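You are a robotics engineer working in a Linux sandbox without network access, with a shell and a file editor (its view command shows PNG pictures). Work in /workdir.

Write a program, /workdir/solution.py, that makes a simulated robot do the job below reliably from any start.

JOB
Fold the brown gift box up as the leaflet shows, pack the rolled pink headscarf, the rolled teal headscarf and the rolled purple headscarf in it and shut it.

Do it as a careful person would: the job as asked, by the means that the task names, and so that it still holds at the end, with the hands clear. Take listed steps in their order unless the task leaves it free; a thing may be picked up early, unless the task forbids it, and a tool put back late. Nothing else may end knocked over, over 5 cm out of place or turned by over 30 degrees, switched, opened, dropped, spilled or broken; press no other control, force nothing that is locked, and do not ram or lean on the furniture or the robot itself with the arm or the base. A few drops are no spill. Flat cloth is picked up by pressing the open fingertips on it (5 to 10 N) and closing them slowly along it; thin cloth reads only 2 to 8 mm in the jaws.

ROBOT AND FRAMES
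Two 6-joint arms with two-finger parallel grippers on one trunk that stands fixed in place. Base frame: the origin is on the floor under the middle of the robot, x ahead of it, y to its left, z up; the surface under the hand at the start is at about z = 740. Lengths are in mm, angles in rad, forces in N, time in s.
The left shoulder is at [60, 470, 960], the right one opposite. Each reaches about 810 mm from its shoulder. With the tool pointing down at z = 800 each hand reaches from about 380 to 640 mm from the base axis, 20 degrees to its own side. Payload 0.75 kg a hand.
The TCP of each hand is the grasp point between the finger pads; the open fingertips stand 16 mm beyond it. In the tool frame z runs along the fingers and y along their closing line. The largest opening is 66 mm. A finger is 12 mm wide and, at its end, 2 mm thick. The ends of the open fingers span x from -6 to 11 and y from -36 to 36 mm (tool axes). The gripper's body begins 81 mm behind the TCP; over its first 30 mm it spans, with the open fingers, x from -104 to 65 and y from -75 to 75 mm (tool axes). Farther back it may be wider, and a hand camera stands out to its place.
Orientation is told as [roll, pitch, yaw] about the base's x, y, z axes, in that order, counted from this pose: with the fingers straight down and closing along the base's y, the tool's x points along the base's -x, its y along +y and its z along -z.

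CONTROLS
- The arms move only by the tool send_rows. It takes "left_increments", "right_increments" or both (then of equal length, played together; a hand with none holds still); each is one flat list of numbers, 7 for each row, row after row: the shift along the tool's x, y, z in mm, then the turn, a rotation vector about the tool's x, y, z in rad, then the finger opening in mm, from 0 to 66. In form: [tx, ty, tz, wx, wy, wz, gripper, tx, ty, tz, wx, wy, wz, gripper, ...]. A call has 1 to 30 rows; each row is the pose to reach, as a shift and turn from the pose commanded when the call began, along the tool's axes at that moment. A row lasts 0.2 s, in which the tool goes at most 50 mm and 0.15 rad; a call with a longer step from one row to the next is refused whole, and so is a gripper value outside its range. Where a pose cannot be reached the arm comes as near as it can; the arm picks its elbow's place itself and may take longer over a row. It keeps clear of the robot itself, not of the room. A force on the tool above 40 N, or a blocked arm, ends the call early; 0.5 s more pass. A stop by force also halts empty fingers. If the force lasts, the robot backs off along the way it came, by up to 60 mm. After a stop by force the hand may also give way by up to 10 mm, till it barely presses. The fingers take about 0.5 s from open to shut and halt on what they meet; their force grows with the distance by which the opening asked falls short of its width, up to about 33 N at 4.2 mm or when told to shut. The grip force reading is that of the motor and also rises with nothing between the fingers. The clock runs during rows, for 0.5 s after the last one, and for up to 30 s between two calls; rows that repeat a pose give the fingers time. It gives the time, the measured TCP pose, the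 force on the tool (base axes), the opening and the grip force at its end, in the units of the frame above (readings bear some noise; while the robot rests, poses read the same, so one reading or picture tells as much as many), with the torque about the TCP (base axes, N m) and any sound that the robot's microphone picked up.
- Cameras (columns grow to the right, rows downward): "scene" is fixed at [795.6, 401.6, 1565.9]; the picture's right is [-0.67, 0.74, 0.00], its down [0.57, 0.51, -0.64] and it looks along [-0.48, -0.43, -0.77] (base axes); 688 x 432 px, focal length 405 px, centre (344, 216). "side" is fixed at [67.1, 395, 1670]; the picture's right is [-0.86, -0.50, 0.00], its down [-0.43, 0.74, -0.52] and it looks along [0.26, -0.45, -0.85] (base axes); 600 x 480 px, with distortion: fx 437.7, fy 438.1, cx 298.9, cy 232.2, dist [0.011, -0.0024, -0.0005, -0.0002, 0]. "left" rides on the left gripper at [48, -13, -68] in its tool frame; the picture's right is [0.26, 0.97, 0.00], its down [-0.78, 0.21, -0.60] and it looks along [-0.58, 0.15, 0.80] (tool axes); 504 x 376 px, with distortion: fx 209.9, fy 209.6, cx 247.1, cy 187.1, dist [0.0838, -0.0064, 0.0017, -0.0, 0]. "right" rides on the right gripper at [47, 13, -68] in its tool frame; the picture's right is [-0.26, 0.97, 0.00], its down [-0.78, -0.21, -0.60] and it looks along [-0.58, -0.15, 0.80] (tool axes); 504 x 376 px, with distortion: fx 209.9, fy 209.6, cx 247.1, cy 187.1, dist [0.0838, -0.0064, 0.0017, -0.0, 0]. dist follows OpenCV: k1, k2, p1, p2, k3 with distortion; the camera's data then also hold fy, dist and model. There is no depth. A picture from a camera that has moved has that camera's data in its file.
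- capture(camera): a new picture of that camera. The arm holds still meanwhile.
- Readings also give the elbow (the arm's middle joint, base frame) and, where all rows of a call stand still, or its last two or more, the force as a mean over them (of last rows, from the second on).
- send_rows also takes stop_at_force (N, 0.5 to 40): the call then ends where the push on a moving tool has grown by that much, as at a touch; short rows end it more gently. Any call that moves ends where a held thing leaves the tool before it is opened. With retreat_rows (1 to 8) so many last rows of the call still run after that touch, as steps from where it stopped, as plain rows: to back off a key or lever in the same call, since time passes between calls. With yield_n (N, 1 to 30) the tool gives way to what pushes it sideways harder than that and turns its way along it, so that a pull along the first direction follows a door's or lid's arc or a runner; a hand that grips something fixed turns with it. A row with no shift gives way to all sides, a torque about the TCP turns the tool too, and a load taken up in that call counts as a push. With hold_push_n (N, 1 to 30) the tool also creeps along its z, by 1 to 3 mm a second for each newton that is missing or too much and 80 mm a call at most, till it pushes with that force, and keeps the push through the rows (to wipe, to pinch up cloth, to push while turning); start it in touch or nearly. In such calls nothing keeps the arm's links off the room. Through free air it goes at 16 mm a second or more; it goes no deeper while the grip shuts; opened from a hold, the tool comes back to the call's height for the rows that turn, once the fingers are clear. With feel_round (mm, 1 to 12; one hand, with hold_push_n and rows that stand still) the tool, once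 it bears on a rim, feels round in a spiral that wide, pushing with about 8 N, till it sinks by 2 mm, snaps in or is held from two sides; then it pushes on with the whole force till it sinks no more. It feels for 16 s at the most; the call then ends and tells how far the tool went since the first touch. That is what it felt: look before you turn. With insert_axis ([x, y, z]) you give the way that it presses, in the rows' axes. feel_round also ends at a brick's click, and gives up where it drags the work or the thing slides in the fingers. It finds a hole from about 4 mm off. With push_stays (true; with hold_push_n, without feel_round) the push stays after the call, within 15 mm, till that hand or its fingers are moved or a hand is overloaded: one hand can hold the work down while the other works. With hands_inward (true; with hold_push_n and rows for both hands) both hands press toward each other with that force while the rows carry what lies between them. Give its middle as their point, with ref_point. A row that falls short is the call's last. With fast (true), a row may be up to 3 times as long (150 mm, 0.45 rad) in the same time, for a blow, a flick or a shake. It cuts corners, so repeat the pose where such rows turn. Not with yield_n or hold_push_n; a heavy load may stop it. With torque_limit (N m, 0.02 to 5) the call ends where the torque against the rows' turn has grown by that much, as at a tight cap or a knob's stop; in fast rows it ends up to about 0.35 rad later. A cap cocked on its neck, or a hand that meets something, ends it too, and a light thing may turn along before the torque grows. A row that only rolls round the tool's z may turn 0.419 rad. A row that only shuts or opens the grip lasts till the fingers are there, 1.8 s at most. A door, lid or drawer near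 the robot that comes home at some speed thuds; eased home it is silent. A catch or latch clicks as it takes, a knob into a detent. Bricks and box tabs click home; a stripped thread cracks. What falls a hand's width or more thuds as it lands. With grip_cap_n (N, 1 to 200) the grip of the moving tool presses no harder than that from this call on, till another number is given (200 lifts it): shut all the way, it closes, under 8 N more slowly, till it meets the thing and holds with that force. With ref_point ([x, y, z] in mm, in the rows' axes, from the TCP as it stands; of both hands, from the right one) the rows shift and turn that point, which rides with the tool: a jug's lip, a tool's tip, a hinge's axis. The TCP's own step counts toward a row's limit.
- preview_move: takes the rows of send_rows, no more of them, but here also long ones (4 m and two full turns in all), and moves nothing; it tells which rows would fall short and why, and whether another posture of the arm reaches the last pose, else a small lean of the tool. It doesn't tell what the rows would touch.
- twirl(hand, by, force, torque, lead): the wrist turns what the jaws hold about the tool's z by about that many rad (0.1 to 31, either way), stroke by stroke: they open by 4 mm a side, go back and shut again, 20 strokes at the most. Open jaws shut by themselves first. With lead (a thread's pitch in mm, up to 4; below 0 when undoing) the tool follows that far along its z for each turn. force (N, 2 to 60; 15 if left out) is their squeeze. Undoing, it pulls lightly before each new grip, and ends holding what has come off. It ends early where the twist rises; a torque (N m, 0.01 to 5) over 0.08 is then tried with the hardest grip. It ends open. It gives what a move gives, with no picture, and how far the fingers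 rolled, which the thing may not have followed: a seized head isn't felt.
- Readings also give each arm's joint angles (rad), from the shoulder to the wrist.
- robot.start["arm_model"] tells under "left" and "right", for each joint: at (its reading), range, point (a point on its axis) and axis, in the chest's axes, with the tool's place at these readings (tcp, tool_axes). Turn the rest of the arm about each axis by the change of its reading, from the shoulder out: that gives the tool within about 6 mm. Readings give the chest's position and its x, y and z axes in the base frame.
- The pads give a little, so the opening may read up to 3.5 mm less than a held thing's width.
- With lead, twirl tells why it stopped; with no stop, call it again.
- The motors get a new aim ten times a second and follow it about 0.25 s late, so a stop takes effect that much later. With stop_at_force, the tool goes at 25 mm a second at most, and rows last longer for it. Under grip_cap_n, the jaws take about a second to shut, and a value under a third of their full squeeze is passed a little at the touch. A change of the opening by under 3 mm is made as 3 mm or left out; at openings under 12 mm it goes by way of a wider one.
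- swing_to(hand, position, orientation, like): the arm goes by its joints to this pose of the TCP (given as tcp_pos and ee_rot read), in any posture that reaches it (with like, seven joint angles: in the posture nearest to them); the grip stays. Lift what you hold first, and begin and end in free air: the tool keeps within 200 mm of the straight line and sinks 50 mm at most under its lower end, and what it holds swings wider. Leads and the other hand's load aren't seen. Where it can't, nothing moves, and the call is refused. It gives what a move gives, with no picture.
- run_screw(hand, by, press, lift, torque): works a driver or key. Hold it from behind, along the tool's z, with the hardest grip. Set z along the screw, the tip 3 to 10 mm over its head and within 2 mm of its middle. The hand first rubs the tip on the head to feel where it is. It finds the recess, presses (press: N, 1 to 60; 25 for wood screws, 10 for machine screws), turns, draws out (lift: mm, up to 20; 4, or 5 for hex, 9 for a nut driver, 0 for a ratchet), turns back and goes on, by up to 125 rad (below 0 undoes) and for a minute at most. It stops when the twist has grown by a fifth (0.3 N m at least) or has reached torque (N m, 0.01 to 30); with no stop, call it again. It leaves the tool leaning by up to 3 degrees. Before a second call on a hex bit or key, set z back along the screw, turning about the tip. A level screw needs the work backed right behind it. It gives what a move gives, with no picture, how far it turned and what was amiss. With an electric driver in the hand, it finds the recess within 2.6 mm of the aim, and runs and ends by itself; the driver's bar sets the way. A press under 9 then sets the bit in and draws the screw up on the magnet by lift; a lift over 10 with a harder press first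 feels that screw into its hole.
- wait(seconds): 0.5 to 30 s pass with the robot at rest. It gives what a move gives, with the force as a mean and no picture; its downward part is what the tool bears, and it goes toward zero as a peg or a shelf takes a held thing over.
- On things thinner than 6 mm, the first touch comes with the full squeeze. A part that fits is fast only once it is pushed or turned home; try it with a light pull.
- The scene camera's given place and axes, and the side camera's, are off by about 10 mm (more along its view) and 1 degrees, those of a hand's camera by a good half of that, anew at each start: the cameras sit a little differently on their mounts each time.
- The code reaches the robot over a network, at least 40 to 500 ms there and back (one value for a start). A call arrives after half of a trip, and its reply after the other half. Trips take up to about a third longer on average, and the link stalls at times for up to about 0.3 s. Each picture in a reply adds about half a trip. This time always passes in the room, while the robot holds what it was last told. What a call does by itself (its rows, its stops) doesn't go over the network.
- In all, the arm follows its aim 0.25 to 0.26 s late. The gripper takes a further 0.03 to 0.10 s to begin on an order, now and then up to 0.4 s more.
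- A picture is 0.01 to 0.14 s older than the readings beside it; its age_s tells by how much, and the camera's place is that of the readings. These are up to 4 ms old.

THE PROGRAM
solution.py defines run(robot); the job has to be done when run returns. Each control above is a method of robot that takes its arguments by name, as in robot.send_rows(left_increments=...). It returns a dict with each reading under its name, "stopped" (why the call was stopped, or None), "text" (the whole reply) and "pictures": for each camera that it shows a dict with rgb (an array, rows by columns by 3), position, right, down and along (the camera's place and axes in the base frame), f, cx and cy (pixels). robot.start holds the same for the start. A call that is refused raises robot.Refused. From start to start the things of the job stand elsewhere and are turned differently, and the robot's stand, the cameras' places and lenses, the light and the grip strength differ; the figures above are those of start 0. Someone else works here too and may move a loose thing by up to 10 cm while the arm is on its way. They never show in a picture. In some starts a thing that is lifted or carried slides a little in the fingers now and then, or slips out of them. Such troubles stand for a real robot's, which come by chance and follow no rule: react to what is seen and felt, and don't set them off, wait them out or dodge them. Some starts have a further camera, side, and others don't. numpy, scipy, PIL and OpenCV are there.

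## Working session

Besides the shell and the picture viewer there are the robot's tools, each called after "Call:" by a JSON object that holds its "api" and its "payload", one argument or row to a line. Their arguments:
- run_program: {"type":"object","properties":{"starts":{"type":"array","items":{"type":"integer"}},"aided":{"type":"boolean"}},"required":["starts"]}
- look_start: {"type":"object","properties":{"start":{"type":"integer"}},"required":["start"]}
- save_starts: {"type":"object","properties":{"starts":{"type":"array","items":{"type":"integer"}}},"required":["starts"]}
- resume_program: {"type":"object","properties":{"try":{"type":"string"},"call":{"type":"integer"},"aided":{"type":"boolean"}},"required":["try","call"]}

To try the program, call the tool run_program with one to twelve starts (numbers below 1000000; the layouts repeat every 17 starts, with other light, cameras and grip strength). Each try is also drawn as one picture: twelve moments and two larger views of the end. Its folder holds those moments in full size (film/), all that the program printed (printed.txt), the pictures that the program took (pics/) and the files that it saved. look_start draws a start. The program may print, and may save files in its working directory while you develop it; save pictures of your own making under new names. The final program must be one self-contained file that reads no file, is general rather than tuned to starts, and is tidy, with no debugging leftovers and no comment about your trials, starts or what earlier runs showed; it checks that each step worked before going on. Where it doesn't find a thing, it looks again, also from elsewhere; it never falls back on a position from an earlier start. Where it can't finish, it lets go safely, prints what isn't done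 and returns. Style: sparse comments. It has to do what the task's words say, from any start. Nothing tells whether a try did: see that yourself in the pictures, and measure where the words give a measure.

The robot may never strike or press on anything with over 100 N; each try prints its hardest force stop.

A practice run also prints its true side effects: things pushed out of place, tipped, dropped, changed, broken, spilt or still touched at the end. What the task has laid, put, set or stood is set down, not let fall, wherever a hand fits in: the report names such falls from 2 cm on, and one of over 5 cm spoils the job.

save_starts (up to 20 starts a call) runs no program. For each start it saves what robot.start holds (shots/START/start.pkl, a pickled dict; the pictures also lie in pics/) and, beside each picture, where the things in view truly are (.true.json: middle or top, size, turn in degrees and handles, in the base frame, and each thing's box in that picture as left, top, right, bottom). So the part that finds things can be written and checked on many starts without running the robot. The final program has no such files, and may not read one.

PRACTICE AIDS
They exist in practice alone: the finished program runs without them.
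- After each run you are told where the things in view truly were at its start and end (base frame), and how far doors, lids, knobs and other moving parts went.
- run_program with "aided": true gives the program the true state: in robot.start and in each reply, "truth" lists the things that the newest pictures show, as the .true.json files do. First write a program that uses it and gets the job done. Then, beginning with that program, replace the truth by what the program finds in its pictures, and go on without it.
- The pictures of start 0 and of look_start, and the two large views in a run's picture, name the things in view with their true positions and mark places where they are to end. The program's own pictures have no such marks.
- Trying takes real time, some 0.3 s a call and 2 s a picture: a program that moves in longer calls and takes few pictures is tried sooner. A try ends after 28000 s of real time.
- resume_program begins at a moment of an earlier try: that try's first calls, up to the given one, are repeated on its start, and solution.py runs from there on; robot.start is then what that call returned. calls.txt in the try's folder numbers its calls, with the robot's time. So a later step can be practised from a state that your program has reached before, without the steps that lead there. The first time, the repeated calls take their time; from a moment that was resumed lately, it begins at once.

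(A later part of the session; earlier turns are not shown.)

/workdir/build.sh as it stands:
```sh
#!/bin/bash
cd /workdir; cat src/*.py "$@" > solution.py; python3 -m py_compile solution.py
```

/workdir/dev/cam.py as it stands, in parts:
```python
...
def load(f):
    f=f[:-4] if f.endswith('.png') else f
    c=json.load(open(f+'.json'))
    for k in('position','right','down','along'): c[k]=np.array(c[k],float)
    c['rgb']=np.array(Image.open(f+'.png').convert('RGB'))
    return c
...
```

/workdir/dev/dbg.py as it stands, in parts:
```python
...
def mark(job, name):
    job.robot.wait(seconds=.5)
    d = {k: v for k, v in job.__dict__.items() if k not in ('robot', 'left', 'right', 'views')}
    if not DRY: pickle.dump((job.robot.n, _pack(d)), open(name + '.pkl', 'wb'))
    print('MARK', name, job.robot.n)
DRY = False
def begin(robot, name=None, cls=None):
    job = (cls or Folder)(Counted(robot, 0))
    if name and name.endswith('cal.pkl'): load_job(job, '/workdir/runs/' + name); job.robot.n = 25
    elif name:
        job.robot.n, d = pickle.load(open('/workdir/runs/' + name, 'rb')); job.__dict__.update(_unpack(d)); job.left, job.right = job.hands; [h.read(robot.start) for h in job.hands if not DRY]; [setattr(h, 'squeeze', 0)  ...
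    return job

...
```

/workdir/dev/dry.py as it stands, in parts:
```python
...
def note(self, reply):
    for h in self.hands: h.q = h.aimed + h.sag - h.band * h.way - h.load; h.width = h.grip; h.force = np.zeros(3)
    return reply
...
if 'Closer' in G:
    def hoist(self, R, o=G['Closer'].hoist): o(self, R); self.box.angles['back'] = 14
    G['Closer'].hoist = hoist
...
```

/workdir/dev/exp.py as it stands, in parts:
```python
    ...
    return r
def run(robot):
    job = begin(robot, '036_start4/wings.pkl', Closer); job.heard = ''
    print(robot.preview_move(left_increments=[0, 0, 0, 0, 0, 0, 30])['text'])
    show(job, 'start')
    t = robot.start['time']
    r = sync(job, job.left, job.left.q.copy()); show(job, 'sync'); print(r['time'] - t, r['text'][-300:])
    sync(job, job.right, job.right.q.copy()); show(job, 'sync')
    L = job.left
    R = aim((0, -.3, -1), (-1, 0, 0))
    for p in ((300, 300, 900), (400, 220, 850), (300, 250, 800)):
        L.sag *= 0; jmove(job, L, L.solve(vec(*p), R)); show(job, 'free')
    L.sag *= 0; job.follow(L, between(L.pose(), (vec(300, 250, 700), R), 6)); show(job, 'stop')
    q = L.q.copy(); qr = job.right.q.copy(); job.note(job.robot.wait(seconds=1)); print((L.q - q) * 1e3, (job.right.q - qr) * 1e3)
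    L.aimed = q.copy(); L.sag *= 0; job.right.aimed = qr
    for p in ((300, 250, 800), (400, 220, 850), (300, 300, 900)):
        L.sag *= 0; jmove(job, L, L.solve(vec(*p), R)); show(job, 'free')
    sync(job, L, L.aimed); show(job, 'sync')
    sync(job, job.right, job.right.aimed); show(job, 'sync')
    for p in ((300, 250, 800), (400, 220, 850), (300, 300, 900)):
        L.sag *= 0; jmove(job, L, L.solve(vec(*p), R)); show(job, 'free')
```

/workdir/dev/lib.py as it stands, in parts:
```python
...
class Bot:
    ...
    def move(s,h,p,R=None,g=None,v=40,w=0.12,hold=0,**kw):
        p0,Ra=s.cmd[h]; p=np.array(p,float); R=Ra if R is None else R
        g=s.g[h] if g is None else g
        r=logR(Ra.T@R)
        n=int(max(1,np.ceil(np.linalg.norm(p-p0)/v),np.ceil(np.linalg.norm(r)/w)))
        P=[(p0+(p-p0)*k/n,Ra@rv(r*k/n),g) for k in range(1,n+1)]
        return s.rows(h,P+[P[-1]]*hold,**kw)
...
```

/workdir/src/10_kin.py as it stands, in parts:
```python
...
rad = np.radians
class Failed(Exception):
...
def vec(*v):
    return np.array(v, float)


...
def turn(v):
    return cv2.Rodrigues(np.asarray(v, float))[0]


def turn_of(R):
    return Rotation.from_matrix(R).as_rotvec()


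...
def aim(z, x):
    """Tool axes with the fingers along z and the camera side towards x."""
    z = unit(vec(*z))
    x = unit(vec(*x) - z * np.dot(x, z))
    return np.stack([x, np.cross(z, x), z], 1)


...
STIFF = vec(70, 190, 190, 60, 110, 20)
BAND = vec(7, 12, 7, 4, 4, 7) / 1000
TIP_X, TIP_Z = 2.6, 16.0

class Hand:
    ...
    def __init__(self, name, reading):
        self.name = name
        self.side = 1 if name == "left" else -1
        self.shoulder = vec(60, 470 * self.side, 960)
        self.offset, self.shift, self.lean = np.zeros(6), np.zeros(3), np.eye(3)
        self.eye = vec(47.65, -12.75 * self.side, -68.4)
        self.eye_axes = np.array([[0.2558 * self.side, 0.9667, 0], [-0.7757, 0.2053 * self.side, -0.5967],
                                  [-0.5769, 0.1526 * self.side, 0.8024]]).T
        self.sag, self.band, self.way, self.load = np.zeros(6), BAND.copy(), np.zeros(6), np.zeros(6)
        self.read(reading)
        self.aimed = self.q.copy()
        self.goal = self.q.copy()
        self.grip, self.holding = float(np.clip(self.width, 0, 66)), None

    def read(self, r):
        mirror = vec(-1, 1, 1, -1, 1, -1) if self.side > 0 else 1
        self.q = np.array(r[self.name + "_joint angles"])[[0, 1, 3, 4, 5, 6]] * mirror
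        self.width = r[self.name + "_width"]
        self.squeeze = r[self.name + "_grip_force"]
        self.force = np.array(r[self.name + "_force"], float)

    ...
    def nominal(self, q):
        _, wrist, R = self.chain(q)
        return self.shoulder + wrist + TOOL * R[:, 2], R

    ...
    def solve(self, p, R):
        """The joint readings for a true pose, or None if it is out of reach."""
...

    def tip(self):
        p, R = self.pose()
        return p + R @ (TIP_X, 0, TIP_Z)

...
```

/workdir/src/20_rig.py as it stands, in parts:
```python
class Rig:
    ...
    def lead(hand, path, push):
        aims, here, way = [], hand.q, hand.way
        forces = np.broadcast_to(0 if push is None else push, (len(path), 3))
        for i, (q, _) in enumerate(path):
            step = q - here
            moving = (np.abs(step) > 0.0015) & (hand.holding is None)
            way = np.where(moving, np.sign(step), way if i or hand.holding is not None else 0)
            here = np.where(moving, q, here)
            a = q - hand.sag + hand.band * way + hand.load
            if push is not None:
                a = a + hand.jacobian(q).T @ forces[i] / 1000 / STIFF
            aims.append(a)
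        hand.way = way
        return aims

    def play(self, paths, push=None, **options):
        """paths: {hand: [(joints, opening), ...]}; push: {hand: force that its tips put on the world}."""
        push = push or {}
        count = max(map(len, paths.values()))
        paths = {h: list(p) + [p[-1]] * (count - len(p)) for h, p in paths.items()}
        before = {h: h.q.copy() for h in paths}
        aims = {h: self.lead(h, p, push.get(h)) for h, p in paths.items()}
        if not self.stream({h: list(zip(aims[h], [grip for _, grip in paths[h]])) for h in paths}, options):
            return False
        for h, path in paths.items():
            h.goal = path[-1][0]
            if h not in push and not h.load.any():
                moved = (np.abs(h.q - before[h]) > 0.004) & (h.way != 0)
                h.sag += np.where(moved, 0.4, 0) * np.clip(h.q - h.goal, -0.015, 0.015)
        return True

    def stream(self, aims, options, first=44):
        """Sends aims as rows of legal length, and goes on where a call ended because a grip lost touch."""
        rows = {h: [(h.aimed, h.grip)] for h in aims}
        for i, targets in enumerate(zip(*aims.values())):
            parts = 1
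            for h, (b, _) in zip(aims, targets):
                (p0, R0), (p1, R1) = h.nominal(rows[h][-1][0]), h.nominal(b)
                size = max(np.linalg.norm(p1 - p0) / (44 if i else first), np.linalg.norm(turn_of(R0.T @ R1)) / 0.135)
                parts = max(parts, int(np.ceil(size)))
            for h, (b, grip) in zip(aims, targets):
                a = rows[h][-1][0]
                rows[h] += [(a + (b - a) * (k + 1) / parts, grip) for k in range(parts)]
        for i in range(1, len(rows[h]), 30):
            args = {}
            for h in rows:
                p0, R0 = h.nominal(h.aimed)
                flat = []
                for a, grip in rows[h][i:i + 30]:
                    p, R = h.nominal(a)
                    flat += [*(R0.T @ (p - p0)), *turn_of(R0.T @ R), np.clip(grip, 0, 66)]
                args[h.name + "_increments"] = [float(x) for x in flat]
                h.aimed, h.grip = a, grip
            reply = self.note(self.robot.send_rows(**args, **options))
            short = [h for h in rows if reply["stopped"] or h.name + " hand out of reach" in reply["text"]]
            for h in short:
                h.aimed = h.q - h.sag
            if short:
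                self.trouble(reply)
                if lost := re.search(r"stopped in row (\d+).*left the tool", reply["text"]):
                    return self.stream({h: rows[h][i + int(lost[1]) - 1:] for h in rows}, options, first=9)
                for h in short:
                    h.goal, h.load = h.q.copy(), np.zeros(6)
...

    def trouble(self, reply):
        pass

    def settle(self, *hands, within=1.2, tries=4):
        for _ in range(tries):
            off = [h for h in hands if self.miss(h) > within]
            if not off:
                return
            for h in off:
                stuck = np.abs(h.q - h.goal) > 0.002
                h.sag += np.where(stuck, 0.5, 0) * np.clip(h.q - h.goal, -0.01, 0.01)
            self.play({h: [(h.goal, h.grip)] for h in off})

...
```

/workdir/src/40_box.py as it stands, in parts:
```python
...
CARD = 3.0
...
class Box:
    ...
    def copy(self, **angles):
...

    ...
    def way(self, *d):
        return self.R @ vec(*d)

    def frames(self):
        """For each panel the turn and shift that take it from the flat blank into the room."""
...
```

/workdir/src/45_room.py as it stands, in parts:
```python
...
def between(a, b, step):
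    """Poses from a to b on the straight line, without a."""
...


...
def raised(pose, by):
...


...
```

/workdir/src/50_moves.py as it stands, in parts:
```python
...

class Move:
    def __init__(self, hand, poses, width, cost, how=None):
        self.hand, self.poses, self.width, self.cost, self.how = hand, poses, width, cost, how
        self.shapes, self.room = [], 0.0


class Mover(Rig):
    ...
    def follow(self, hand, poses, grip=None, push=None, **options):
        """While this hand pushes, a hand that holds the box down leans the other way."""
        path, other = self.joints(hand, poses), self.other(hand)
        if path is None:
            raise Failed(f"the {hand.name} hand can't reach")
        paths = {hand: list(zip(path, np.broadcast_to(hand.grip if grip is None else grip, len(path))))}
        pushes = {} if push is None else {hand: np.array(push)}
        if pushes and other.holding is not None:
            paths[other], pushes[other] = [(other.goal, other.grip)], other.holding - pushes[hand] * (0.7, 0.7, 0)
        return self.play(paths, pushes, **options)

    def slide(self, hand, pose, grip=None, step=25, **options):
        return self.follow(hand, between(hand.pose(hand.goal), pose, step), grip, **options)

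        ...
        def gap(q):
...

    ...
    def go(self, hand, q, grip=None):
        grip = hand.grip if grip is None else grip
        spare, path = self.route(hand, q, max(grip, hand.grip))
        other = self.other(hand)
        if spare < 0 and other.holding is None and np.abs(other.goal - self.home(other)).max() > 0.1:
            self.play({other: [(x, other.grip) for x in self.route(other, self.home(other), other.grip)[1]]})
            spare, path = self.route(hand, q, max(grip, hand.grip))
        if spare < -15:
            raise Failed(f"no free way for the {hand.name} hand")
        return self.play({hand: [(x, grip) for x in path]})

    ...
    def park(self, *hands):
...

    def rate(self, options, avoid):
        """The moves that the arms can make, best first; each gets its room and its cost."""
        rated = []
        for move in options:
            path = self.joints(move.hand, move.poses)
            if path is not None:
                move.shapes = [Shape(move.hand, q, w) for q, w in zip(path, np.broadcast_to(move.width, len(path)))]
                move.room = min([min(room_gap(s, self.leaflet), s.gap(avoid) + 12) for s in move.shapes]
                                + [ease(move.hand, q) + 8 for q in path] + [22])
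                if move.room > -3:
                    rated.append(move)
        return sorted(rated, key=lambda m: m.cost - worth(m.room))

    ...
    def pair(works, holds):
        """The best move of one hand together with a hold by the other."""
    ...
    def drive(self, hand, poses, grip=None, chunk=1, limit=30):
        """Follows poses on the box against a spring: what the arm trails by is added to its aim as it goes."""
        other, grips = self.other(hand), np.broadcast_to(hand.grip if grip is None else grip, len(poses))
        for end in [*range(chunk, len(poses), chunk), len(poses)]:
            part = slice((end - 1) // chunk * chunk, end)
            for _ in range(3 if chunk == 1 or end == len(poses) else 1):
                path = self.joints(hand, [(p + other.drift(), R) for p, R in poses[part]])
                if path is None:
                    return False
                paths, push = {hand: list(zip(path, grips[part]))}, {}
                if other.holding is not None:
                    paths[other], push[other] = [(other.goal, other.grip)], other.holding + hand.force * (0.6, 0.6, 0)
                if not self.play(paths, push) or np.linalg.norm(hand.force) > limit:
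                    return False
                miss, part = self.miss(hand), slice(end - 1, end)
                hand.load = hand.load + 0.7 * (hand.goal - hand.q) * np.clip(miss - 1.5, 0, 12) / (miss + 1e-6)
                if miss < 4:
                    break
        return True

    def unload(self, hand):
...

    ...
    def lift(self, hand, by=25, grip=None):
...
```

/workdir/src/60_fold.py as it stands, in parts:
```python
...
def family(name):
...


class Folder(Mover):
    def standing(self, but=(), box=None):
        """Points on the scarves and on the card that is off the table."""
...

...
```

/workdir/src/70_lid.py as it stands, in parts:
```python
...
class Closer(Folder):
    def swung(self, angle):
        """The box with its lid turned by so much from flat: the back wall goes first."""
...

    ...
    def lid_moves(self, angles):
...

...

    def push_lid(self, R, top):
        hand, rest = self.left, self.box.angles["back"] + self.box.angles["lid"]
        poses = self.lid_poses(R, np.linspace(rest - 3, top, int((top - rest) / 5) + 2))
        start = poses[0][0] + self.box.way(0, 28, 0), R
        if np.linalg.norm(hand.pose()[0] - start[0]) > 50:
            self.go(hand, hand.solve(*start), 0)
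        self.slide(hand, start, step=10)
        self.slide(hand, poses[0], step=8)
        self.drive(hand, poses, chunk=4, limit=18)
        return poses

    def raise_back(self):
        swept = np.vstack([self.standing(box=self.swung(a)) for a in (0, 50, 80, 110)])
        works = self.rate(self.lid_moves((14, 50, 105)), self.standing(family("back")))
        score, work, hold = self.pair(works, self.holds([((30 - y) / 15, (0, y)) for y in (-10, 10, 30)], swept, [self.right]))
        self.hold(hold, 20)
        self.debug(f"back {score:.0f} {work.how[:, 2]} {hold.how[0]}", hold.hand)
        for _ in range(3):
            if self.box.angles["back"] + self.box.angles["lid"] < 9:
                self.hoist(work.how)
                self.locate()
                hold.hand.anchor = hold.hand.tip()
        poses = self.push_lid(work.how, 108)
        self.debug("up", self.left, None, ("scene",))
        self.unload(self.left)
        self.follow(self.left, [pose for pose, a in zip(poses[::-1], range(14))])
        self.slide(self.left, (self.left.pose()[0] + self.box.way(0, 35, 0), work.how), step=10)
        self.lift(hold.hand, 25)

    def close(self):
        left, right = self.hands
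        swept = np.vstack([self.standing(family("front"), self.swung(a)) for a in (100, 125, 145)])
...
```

Call:
{"api": "resume_program", "payload": {
  "try": "036_start4",
  "call": 655,
  "aided": false
}}

```text
start 4: the program ran to its end; ended at 782 s after 16 calls; force stops 1, the hardest at 70 N; side effects: none; picture: runs/038_start4/film.png
truly, at the start (base frame, mm): brown gift box middle [401.0, -42.0, 741.0], turned 0.0 degrees; rolled pink headscarf middle [529.0, 325.0, 752.0], turned 117.0 degrees; brown gift box inside top [401.0, -40.0, 743.0], turned 0.0 degrees; rolled teal headscarf middle [333.0, -296.0, 752.0], turned -114.0 degrees; rolled purple headscarf middle [509.0, -291.0, 752.0], turned -111.0 degrees; brown gift box left back ear middle [280.0, 53.0, 741.0], turned to 0.0 degrees (shut 90.0, open 0.0); brown gift box left lid wing middle [290.0, 147.0, 741.0], turned to 0.0 degrees (shut 90.0, open 0.0); brown gift box inner wall middle [401.0, -192.0, 741.0], turned to -0.0 degrees (shut 90.0, open 0.0); brown gift box wall top middle [401.0, -165.0, 741.0], turned to -0.0 degrees (shut 90.0, open 0.0); brown gift box left side middle [280.0, -42.0, 741.0], turned to 0.0 degrees (shut 90.0, open 0.0); brown gift box front wall middle [401.0, -137.0, 741.0], turned to -0.0 degrees (shut 90.0, open 0.0); brown gift box back wall middle [401.0, 54.0, 741.0], turned to -0.0 degrees (shut 90.0, open 0.0); brown gift box left front ear middle [281.0, -139.0, 741.0], turned to -0.0 degrees (shut 90.0, open 0.0); brown gift box lid middle [400.0, 145.0, 741.0], turned to -0.0 degrees (shut 90.0, open 0.0); brown gift box lid flap middle [400.0, 231.0, 741.0], turned to 0.0 degrees (shut 90.0, open 0.0); brown gift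 box right front ear middle [522.0, -139.0, 741.0], turned to -0.0 degrees (shut 90.0, open 0.0)
truly, at the end (base frame, mm): brown gift box middle [378.0, -94.0, 742.0], turned -1.0 degrees; rolled pink headscarf middle [529.0, 325.0, 752.0], turned 117.0 degrees; brown gift box inside top [378.0, -92.0, 743.0], turned -1.0 degrees; rolled teal headscarf middle [333.0, -296.0, 752.0], turned -114.0 degrees; rolled purple headscarf middle [509.0, -291.0, 752.0], turned -111.0 degrees; brown gift box lid flap middle [381.0, 157.0, 761.0], turned to 95.0 degrees (shut 90.0, open 0.0); brown gift box left lid wing middle [289.0, 96.0, 760.0], turned to 93.8 degrees (shut 90.0, open 0.0); brown gift box lid middle [380.0, 92.0, 741.0], turned to 0.0 degrees (shut 90.0, open 0.0); brown gift box wall top middle [377.0, -163.0, 790.0], turned to 81.5 degrees (shut 90.0, open 0.0); brown gift box right lid wing middle [472.0, 94.0, 760.0], turned to 89.5 degrees (shut 90.0, open 0.0); brown gift box front wall middle [377.0, -166.0, 766.0], turned to 89.5 degrees (shut 90.0, open 0.0); brown gift box inner wall middle [377.0, -159.0, 767.0], turned to 97.5 degrees (shut 90.0, open 0.0); brown gift box back wall middle [379.0, 2.0, 742.0], turned to -0.0 degrees (shut 90.0, open 0.0); brown gift box left back ear middle [309.0, -22.0, 766.0], turned to 83.9 degrees (shut 90.0, open 0.0); brown gift box left side middle [281.0, -93.0, 766.0], turned to 89.5 degrees (shut 90.0, open 0.0); brown gift box right back ear middle [448.0, -23.0, 765.0], turned to 82.2 degrees (shut 90.0, open 0.0)
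truly, parts that move: brown gift box left back ear turns from 90 (shut) to 0 (open) degrees: 0 at the start, 0 to 83.9 on the way, 83.9 at the end; brown gift box left lid wing turns from 90 (shut) to 0 (open) degrees: 0 at the start, 0 to 93.8 on the way, 93.8 at the end; brown gift box inner wall turns from 90 (shut) to 0 (open) degrees: -0 at the start, -0 to 97.5 on the way, 97.5 at the end; brown gift box wall top turns from 90 (shut) to 0 (open) degrees: -0 at the start, -0 to 81.5 on the way, 81.5 at the end; brown gift box left side turns from 90 (shut) to 0 (open) degrees: 0 at the start, 0 to 89.5 on the way, 89.5 at the end; brown gift box front wall turns from 90 (shut) to 0 (open) degrees: -0 at the start, -0 to 89.5 on the way, 89.5 at the end; brown gift box back wall turns from 90 (shut) to 0 (open) degrees: -0 at the start, -0 to -0 on the way, -0 at the end; brown gift box left front ear turns from 90 (shut) to 0 (open) degrees: -0 at the start, -0 to -0 on the way, -0 at the end
every row is in reach
start [array([  96.1,  -37.4,   15. , -105.4, -117.7,  116.6]), array([-15.1,   0.1,  -5.1,   2.1,   3.8,  -9.8])] [ 1.6 -0.4  0.6] [ 1.6  0.4 -0.3]
sync [array([0., 1., 0., 0., 0., 0.]), array([-15.1,   0.1,  -5.1,   2.1,   3.8,  -9.8])] [ 0.7 -0.2  1.1] [ 0.9  1.4 -0.4]
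0.8000000000000682 [-0.01, 0.0, -0.03]
right_width: 36.1
right_grip_force: 0.0
right_joint angles: [0.401, -0.34, 0.0, 2.126, 0.021, 1.367, 0.394]
right_elbow: [19.1, -487.0, 1263.1]
chest position: [-0.1, -0.1, 960.2]
chest axes: [[1.0, 0.0, 0.0], [0.0, 1.0, 0.0], [0.0, 0.0, 1.0]]
stops so far: 3, the hardest at 48 N
sync [array([0., 1., 0., 0., 0., 0.]), array([ 0.,  1.,  0., -2.,  1.,  0.])] [-0.2 -0.2  1.9] [ 0.  -0.3  1.6]
free [array([  3.5,   4.5,  -6.2,  13.9,   6.3, -13.4]), array([ 0.,  1.,  2., -2.,  1.,  0.])] [0.4 0.  0.9] [ 0.8 -0.2  1.1]
free [array([ 3.4, 11.3,  5. ,  6.1, 14.4,  3.4]), array([ 0.,  1.,  2., -2.,  1.,  0.])] [-0.7  0.8  0.2] [0.6 0.4 0.9]
free [array([ 7.1, 21.9, -8.5,  7.7, 11.8, -3.6]), array([ 0.,  1.,  3., -2.,  1.,  0.])] [ 1.7 -0.1 -1.9] [ 0.6 -0.2  1.3]
  TROUBLE ['stops so far: 4, the hardest at 70 N', 'stopped in row 9 (left hand): the force on the tool passed its limit at 70 N (the readings are from after the stop); the commanded pose is now the mea']
stop [array([0., 0., 0., 0., 0., 0.]), array([0., 1., 3., 0., 1., 0.])] [0.  0.5 3. ] [-1.   0.5 -0.3]
[ 1.  0.  0. -7.  0.  5.] [0. 0. 0. 0. 2. 0.]
free [array([  7.1,   8.9,  10.5, -10.3,  -0.2,  19.4]), array([0., 0., 0., 0., 2., 0.])] [-0.5  0.3 -2.4] [ 0.2  0.  -1. ]
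free [array([-3.6, -0.7, 12. , -8.9, -3.6, 18.4]), array([0., 0., 0., 0., 2., 0.])] [-2.9  1.3  0.3] [-0.1 -1.1 -0.2]
free [array([ 5.5,  0.5,  0.8, -6.1, -1.7,  9.6]), array([0., 0., 0., 0., 2., 0.])] [ 2.2 -1.6 -1.2] [-0.9  0.4  0.6]
sync [array([ 5.5,  2.5,  4.8, -4.1, -0.7,  9.6]), array([0., 0., 0., 0., 2., 0.])] [-0.1  0.2  1. ] [-0.7 -0.4  0. ]
sync [array([ 5.5,  4.5,  4.8, -4.1, -0.7,  9.6]), array([ 0.,  4.,  0., -2.,  4.,  0.])] [-0.7  0.8  0.6] [-0.1  0.7  0.6]
free [array([ 9.1, -2.1, -1.5,  5.7,  7.8, -1.6]), array([ 0.,  4.,  0., -2.,  4.,  0.])] [0.7 0.1 0.7] [ 0.5 -0.2  0.6]
free [array([-3.6,  3.3, 23. , -3.9, -5.6, 11.4]), array([ 0.,  4.,  0., -2.,  4.,  0.])] [-3.   0.7  0.6] [0.  1.  1.4]
free [array([-13.5,  16.5,  -4.2,   2.9,  -1.7, -15.4]), array([ 0.,  6.,  2., -2.,  4.,  0.])] [ 1.8 -1.9 -0.6] [-0.1 -0.3  0.1]
```

```bash
cd /workdir
python3 - <<'E'
s=open('src/20_rig.py').read()
a=s.index('        if not self.stream({h: list(zip'); b=s.index('    def trouble')
s=s[:a]+'''        self.stream({h: list(zip(aims[h], [grip for _, grip in paths[h]])) for h in paths}, options)
        for h, path in paths.items():
            h.goal = path[-1][0]
            if h not in push and not h.load.any():
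                moved = (np.abs(h.q - before[h]) > 0.004) & (h.way != 0)
                h.learn(np.where(moved, 0.4, 0) * np.clip(h.q - h.goal, -0.015, 0.015))

    def stream(self, aims, options, first=44):
        """Sends aims as rows of legal length, and goes on where a call ended because a grip lost touch."""
        rows = {h: [(h.aimed, h.grip)] for h in aims}
        for i, targets in enumerate(zip(*aims.values())):
            parts = 0
            while not parts or max(h.stride(line, 44 if i else first) for h, line in lines.items()) > 1:
                parts += 1
                lines = {h: np.linspace(rows[h][-1][0], q, parts + 1) for h, (q, _) in zip(aims, targets)}
            for h, (_, grip) in zip(aims, targets):
                rows[h] += [(q, grip) for q in lines[h][1:]]
        for i in range(1, len(rows[h]), 30):
            args = {}
            for h in rows:
                p0, R0 = h.nominal(h.aimed)
                flat = []
                for a, grip in rows[h][i:i + 30]:
                    p, R = h.nominal(a)
                    flat += [*(R0.T @ (p - p0)), *turn_of(R0.T @ R), np.clip(grip, 0, 66)]
                args[h.name + "_increments"] = [float(x) for x in flat]
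                h.aimed, h.grip = a, grip
            reply = self.note(self.robot.send_rows(**args, **options))
            if reply["stopped"] or "out of reach" in reply["text"]:
                self.trouble(reply)
                self.realign()
                if lost := re.search(r"stopped in row (\\d+).*left the tool", reply["text"]):
                    return self.stream({h: rows[h][i + int(lost[1]) - 1:] for h in rows}, options, first=9)
                for h in self.hands:
                    h.goal, h.load = h.q.copy(), np.zeros(6)
                raise Failed(reply["stopped"] or "a pose was out of reach")

    def realign(self):
        """After a call that was cut short, tells each arm to stay where it is."""
        for hand in self.hands:
            hand.aimed = hand.q.copy()
            p, R = hand.nominal(hand.q)
            angles = Rotation.from_matrix(R * (-1, 1, -1)).as_euler("xyz")
            try:
                self.note(self.robot.swing_to(hand=hand.name, position=p.tolist(), orientation=angles.tolist()))
            except self.robot.Refused:
                pass

'''+s[b:]
s=s.replace("h.sag += np.where(stuck, 0.5, 0) * np.clip(h.q - h.goal, -0.01, 0.01)","h.learn(np.where(stuck, 0.5, 0) * np.clip(h.q - h.goal, -0.01, 0.01))")
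open('src/20_rig.py','w').write(s)
s=open('src/10_kin.py').read()
s=s.replace('''    def tip(self):''','''    def stride(self, path, length):
        """The longest step on a joint path, as a share of what a row may go."""
        poses = [self.nominal(q) for q in path]
        return max(max(np.linalg.norm(b - a) / length, np.linalg.norm(turn_of(A.T @ B)) / 0.135)
                   for (a, A), (b, B) in zip(poses, poses[1:]))

    def learn(self, change):
        self.sag = np.clip(self.sag + change, SAG - 0.02, SAG + 0.02)

    def tip(self):''')
s=s.replace("BAND = vec(7, 12, 7, 4, 4, 7) / 1000","BAND = vec(7, 12, 7, 4, 4, 7) / 1000\nSAG = vec(0, 10, 3, 0, 4, 0) / 1000")
s=s.replace("self.sag, self.band, self.way, self.load = np.zeros(6), BAND.copy(), np.zeros(6), np.zeros(6)","self.sag, self.way, self.load = SAG.copy(), np.zeros(6), np.zeros(6)")
open('src/10_kin.py','w').write(s)
s=open('src/20_rig.py').read().replace('hand.band * way','BAND * way'); open('src/20_rig.py','w').write(s)
s=open('dev/dry.py').read().replace('h.band','G["BAND"]').replace("def hoist(self, R, o=G['Closer'].hoist): o(self, R); self.box.angles['back'] = 14","def hoist(self, R, o=G['Closer'].hoist): o(self, R); self.box.angles['back'] = 24"); open('dev/dry.py','w').write(s)
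s=open('src/50_moves.py').read()
s=s.replace('''                if not self.play(paths, push) or np.linalg.norm(hand.force) > limit:
                    return False''','''                self.play(paths, push)
                if np.linalg.norm(hand.force) > limit:
                    return False''')
s=s.replace("return self.play(paths, pushes, **options)","self.play(paths, pushes, **options)").replace("return self.follow(hand, between(","self.follow(hand, between(").replace("return self.play({hand: [(x, grip) for x in path]})","self.play({hand: [(x, grip) for x in path]})")
s=s.replace("s.gap(avoid) + 12) for s in move.shapes]","card_room(s.gap(avoid))) for s in move.shapes]")
s=s.replace('''class Move:''','''def card_room(gap):
    return min(12 + gap, 3 + 2 * gap)


class Move:''')
open('src/50_moves.py','w').write(s)
s=open('src/70_lid.py').read()
a=s.index('    def hoist'); b=s.index('    def push_lid')
s=s[:a]+'''    def wing_poses(self, R, angles):
        poses = []
        for angle in angles:
            F, t = self.swung(angle).frames()["wing-"]
            turned = turn(self.box.way(rad(angle) * 0.45, 0, 0)) @ R
            poses.append((F @ vec(-92 - 25, 210, CARD) + t - turned @ vec(TIP_X, 0, TIP_Z), turned))
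        return poses

    def hoist(self, R):
        """Takes the lid up by its near wing, so far that fingers fit under it afterwards."""
        hand, poses = self.left, self.wing_poses(R, np.arange(0, 57, 4))
        self.go(hand, hand.solve(*raised(poses[0], 40)), 30)
        self.slide(hand, poses[0], step=8)
        self.settle(hand, within=1.5)
        self.follow(hand, poses[:1] * 4, 1)
        self.debug("gripped", hand)
        self.drive(hand, poses, chunk=5, limit=14)
        self.debug("hoisted", hand, None, ("scene",))
        self.unload(hand)
        self.follow(hand, poses[:6:-1])
        self.follow(hand, poses[7:8] * 3, 30)
        self.lift(hand, 50)

'''+s[b:]
a=s.index('    def raise_back'); b=s.index('        self.debug("up"')
s=s[:a]+'''    def raise_back(self):
        swept = np.vstack([self.standing(box=self.swung(a)) for a in (0, 50, 80, 100)])
        holds = self.holds([((30 - y) / 15, (x, y)) for x in (0, 30) for y in (-10, 10, 30)], swept, [self.right])
        grips = []
        for lean, flip in product((10, 20, 28), (1, -1)):
            R = self.box.R @ aim((0, -np.sin(rad(lean)), -np.cos(rad(lean))), (0, flip, 0))
            grips.append(Move(self.left, self.wing_poses(R, (0, 30, 56)), 30, abs(lean - 20) / 5, R))
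        score, grip, hold = self.pair(self.rate(grips, self.standing(family("back"))), holds)
        _, work, _ = self.pair(self.rate(self.lid_moves((20, 50, 100)), self.standing(family("back"))), [hold])
        self.hold(hold, 16)
        self.debug(f"back {score:.0f} {grip.how[:, 2]} {work.how[:, 2]} {hold.how[0]} {hold.how[1][:, 2]}", hold.hand)
        for _ in range(3):
            if self.box.angles["back"] + self.box.angles["lid"] < 12:
                self.hoist(grip.how)
                self.locate()
                hold.hand.anchor = hold.hand.tip()
        if self.box.angles["back"] + self.box.angles["lid"] < 12:
            raise Failed("the lid stays flat")
        poses = self.push_lid(work.how, 101)
'''+s[b:]
s=s.replace("for pose, a in zip(poses[::-1], range(14))","for pose, a in zip(poses[::-1], range(12))")
open('src/70_lid.py','w').write(s)
open('dev/exp.py','w').write('''def run(robot):
    job = begin(robot, '036_start4/wings.pkl', Closer); job.heard = ''
    job.realign()
    for h in job.hands: h.sag = SAG.copy(); h.goal = h.q.copy()
    job.locate()
    job.raise_back()
    job.park(job.right, job.left); job.locate(); job.debug('end'); mark(job, 'back')
    if DRY: job.box.angles.update(back=47)
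    job.close()
    job.park(job.right, job.left); job.locate(); job.debug('end')
''')
E
./build.sh dev/dbg.py dev/exp.py && python3 dev/dry.py | cut -c1-120 | head -8
```

```text
back 10 [-0.  -0.3 -0.9] [-0.  -0.7 -0.7] (0, 10) [-0.   0.6 -0.8] w36.0/36 g0 F[0. 0. 0.] None None  {}
gripped w1.0/1 g0 F[0. 0. 0.] d[0. 0.] H[0. 0. 0.] None None  {}
hoisted w1.0/1 g0 F[0. 0. 0.] d[-13.9 -13.4] H[0. 0. 0.] None None  {}
up w0.0/0 g0 F[0. 0. 0.] d[0. 0.] H[0. 0. 0.] None None  {}
end None None  {}
MARK back 689
close 9 [-0.  -0.7 -0.7] [-0.   0.7 -0.7] w0.0/0 g0 F[0. 0. 0.] None None  {}
100 w0.0/0 g0 F[0. 0. 0.] d[-12.4  -9.2] H[0. 0. 0.] None None  {}
```

```bash
cd /workdir && python3 - <<'E'
s=open('src/20_rig.py').read()
a=s.index('            if reply["stopped"] or "out of reach"'); b=s.index('    def realign')
s=s[:a]+'''            if not reply["stopped"] and "out of reach" not in reply["text"]:
                continue
            self.trouble(reply)
            if lost := re.search(r"stopped in row (\\d+).*left the tool", reply["text"]):
                rest = {h: path[i + int(lost[1]) - 1:] for h, path in rows.items()}
                count = len(rest[h])
                for h in self.hands:
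                    rest.setdefault(h, [(h.aimed, h.grip)] * count)
                    h.aimed = h.q.copy()
                return self.stream(rest, options, first=9)
            self.realign()
            raise Failed(reply["stopped"] or "a pose was out of reach")

'''+s[b:]
s=s.replace("            hand.aimed = hand.q.copy()\n            p, R","            hand.aimed, hand.goal, hand.load = hand.q.copy(), hand.q.copy(), np.zeros(6)\n            p, R")
open('src/20_rig.py','w').write(s)
E
./build.sh dev/dbg.py dev/exp.py && python3 dev/dry.py | cut -c1-120 | tail -1
```

```text
end None None  {}
```

Call:
{"api": "resume_program", "payload": {
  "try": "036_start4",
  "call": 655,
  "aided": true
}}

```text
start 4: the program ran to its end; ended at 888 s after 123 calls; force stops 0; side effects: none; picture: runs/039_start4/film.png
truly, at the start (base frame, mm): brown gift box middle [401.0, -42.0, 741.0], turned 0.0 degrees; rolled pink headscarf middle [529.0, 325.0, 752.0], turned 117.0 degrees; brown gift box inside top [401.0, -40.0, 743.0], turned 0.0 degrees; rolled teal headscarf middle [333.0, -296.0, 752.0], turned -114.0 degrees; rolled purple headscarf middle [509.0, -291.0, 752.0], turned -111.0 degrees; brown gift box left back ear middle [280.0, 53.0, 741.0], turned to 0.0 degrees (shut 90.0, open 0.0); brown gift box left lid wing middle [290.0, 147.0, 741.0], turned to 0.0 degrees (shut 90.0, open 0.0); brown gift box inner wall middle [401.0, -192.0, 741.0], turned to -0.0 degrees (shut 90.0, open 0.0); brown gift box wall top middle [401.0, -165.0, 741.0], turned to -0.0 degrees (shut 90.0, open 0.0); brown gift box left side middle [280.0, -42.0, 741.0], turned to 0.0 degrees (shut 90.0, open 0.0); brown gift box front wall middle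 [401.0, -137.0, 741.0], turned to -0.0 degrees (shut 90.0, open 0.0); brown gift box back wall middle [401.0, 54.0, 741.0], turned to -0.0 degrees (shut 90.0, open 0.0); brown gift box left front ear middle [281.0, -139.0, 741.0], turned to -0.0 degrees (shut 90.0, open 0.0); brown gift box lid middle [400.0, 145.0, 741.0], turned to -0.0 degrees (shut 90.0, open 0.0); brown gift box lid flap middle [400.0, 231.0, 741.0], turned to 0.0 degrees (shut 90.0, open 0.0); brown gift box right front ear middle [522.0, -139.0, 741.0], turned to -0.0 degrees (shut 90.0, open 0.0)
truly, at the end (base frame, mm): brown gift box middle [381.0, -108.0, 742.0], turned -1.0 degrees; rolled pink headscarf middle [529.0, 325.0, 752.0], turned 117.0 degrees; brown gift box inside top [381.0, -106.0, 743.0], turned -1.0 degrees; rolled teal headscarf middle [333.0, -296.0, 752.0], turned -114.0 degrees; rolled purple headscarf middle [509.0, -291.0, 752.0], turned -111.0 degrees; brown gift box wall top middle [379.0, -176.0, 790.0], turned to 81.6 degrees (shut 90.0, open 0.0); brown gift box front wall middle [379.0, -180.0, 766.0], turned to 89.5 degrees (shut 90.0, open 0.0); brown gift box inner wall middle [380.0, -173.0, 767.0], turned to 97.5 degrees (shut 90.0, open 0.0); brown gift box lid flap middle [382.0, -63.0, 899.0], turned to 94.9 degrees (shut 90.0, open 0.0); brown gift box left side middle [284.0, -106.0, 766.0], turned to 89.5 degrees (shut 90.0, open 0.0); brown gift box left lid wing middle [291.0, -42.0, 841.0], turned to 91.5 degrees (shut 90.0, open 0.0); brown gift box lid middle [383.0, -26.0, 843.0], turned to 54.7 degrees (shut 90.0, open 0.0); brown gift box right side middle [478.0, -110.0, 766.0], turned to 89.5 degrees (shut 90.0, open 0.0); brown gift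 box left back ear middle [313.0, -37.0, 766.0], turned to 86.8 degrees (shut 90.0, open 0.0); brown gift box right lid wing middle [474.0, -46.0, 841.0], turned to 89.4 degrees (shut 90.0, open 0.0); brown gift box back wall middle [383.0, -22.0, 761.0], turned to 52.0 degrees (shut 90.0, open 0.0)
truly, parts that move: brown gift box left back ear turns from 90 (shut) to 0 (open) degrees: 0 at the start, 0 to 90 on the way, 86.8 at the end; brown gift box left lid wing turns from 90 (shut) to 0 (open) degrees: 0 at the start, 0 to 93.8 on the way, 91.5 at the end; brown gift box inner wall turns from 90 (shut) to 0 (open) degrees: -0 at the start, -0 to 97.5 on the way, 97.5 at the end; brown gift box wall top turns from 90 (shut) to 0 (open) degrees: -0 at the start, -0 to 81.6 on the way, 81.6 at the end; brown gift box left side turns from 90 (shut) to 0 (open) degrees: 0 at the start, 0 to 89.5 on the way, 89.5 at the end; brown gift box front wall turns from 90 (shut) to 0 (open) degrees: -0 at the start, -0 to 90.5 on the way, 89.5 at the end; brown gift box back wall turns from 90 (shut) to 0 (open) degrees: -0 at the start, -0 to 90.5 on the way, 52 at the end; brown gift box left front ear turns from 90 (shut) to 0 (open) degrees: -0 at the start, -0 to 89.6 on the way, 89.6 at the end
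back 10 [-0.  -0.3 -0.9] [-0.  -0.7 -0.7] (0, 10) [-0.   0.6 -0.8] w36.1/36 g0 F[ 0.2  1.8 17.1] [379.0, -92.0, 741.0] -1.0  {}
gripped w9.5/1 g0 F[ 1.1 -1.2  0.1] d[0.2 0. ] H[-1.  -0.1 16.5] [379.0, -92.0, 741.0] -1.0  {}
hoisted w2.5/1 g7 F[-2.   0.7 -6.6] d[ 0.5 -0.2] H[-0.7 -2.6 17.5] [379.0, -92.0, 741.0] -1.0  {'wing-': 90.6, 'back': 51.1, 'side+': 89.1, 'back ear-': 86.6, 'back ear+': 86.3, 'lid': 2.6}
up w0.0/0 g0 F[-3.2  4.3  0.7] d[0.1 0.2] H[ 1.5 -3.5 19.6] [379.0, -91.0, 741.0] -1.0  {'lid': 10.8, 'back': 90.5, 'front ear-': 89.6, 'back ear-': 90.0, 'back ear+': 90.0}
end [379.0, -91.0, 741.0] -1.0  {'wing-': 91.5, 'lid': 0.4, 'back ear-': 85.0, 'back ear+': 84.1}
MARK back 704
close 9 [-0.  -0.7 -0.7] [-0.   0.7 -0.7] w0.0/0 g20 F[-0.3 -0.4 14.2] [379.0, -91.0, 742.0] -1.0  {'back': 36.5}
100 w0.0/0 g0 F[ 3.2 -1.9 -0.6] d[0.1 0.3] H[ 0.5 -1.7 16. ] [379.0, -91.0, 742.0] -1.0  {'lid': 9.6, 'back': 90.5, 'back ear+': 90.0}
120 w0.0/0 g0 F[-2.2  5.5  0.9] d[ 1.4 -5.6] H[-0.4 -8.1 18.6] [379.0, -92.0, 750.0] -1.0 7 {'lid': 26.9}
140 w0.0/0 g0 F[-2.1  5.7  1.9] d[ 0.9 -4.4] H[-0.2 -5.4 16.3] [379.0, -91.0, 749.0] -1.0 6 {'lid': 50.4}
154 w0.0/0 g0 F[-2.1  5.9  1.8] d[ 0.9 -3.4] H[ 2.2 -3.6 15. ] [379.0, -91.0, 746.0] -1.0 4 {'lid': 65.1}
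158 w0.0/0 g0 F[-3.5  3.9  2. ] [379.0, -98.0, 741.0] -1.0  {'lid': 67.7}
flap w0.0/0 g20 F[-1.8 -3.5  0.9] [379.0, -97.0, 741.0] -1.0  {'flap': 103.0}
161 w0.0/0 g0 F[-3.4  6.3  2.5] [380.0, -94.0, 741.0] -1.0  {'lid': 72.4}
164 w0.0/0 g0 F[-1.9  4.7  2.9] [381.0, -94.0, 741.0] -1.0  {'flap': 97.9, 'lid': 74.8}
167 w0.0/0 g0 F[-3.5  3.9  2. ] [379.0, -95.0, 741.0] -1.0  {'lid': 77.2}
176 w0.0/0 g0 F[-4.3  4.8  1.8] [379.0, -97.0, 741.0] -1.0  {'lid': 86.5, 'flap': 94.9}
180 w0.0/0 g0 F[-3.5  3.2  2.8] [380.0, -97.0, 741.0] -1.0  {'lid': 90.4}
pressed w0.0/0 g0 F[-1.8  1.1 17.8] [380.0, -97.0, 741.0] -1.0  {'lid': 92.5, 'back ear-': 90.0}
free w0.0/0 g0 F[-1.   1.1 -1.9] [379.0, -106.0, 742.0] -1.0  {'lid': 69.7, 'back': 84.2}
end [381.0, -108.0, 742.0] -1.0  {'lid': 54.7, 'back ear-': 86.8, 'back': 52.0}
```

View /workdir/runs/039_start4/film.png

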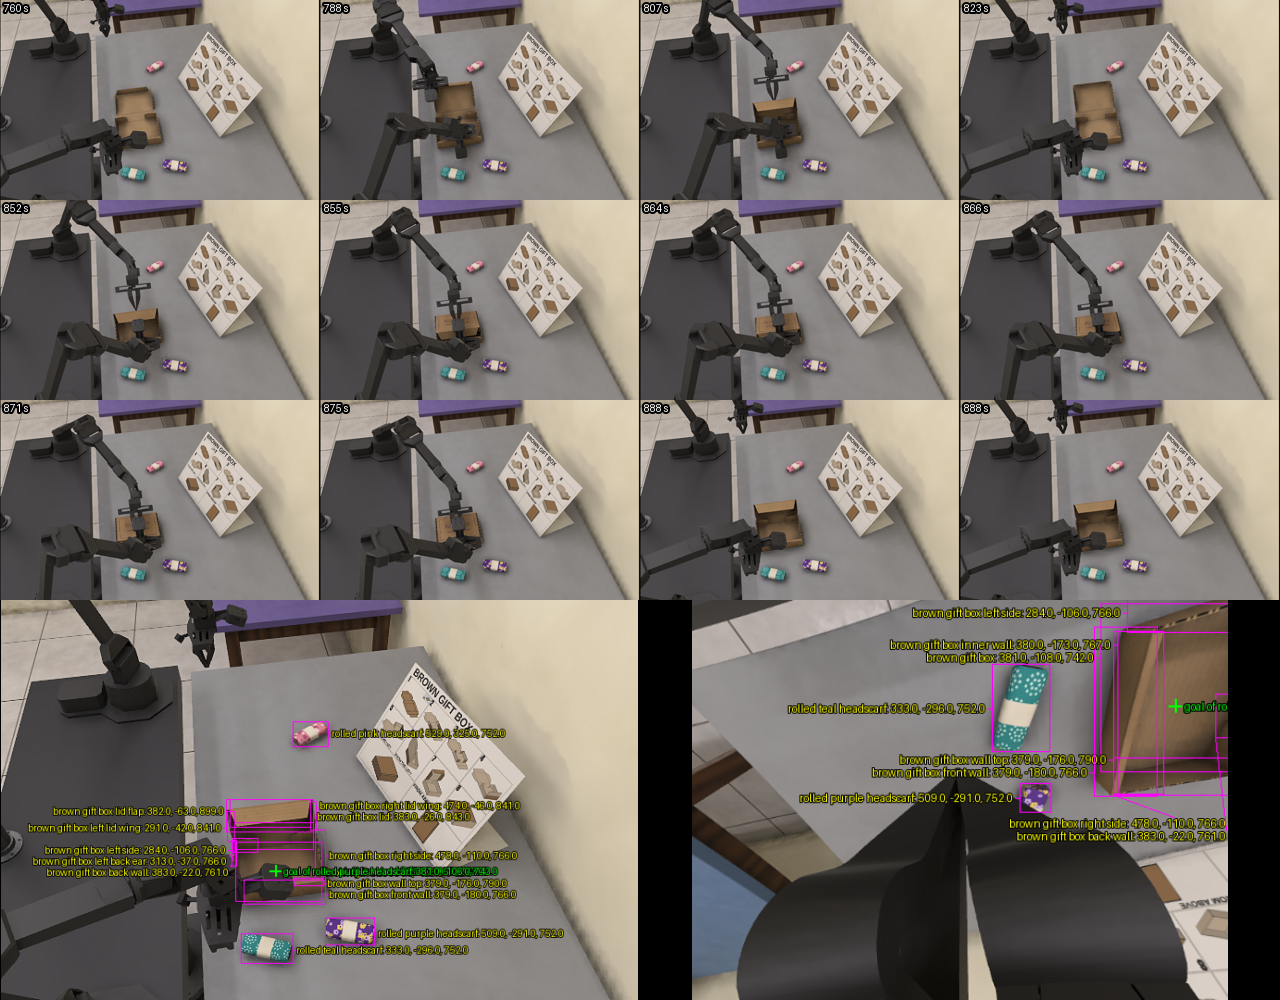

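```bash
cd /workdir; ls runs/039_start4/pics | grep png | tail -14; python3 -c "
import pickle
s=pickle.load(open('shots/4/start.pkl','rb'))
import json,glob
for t in json.load(open(glob.glob('shots/4/pics/*scene.true.json')[0])): print(t) if isinstance(t,dict) and ('lid' in t.get('name','') or 'back wall' in t.get('name','') or 'inside' in t.get('name','')) else None
" | cut -c1-420
```

```text
813_scene.png
814_right.png
819_scene.png
820_right.png
823_scene.png
824_right.png
827_scene.png
828_right.png
831_scene.png
832_right.png
835_scene.png
836_right.png
837_left.png
838_scene.png
```

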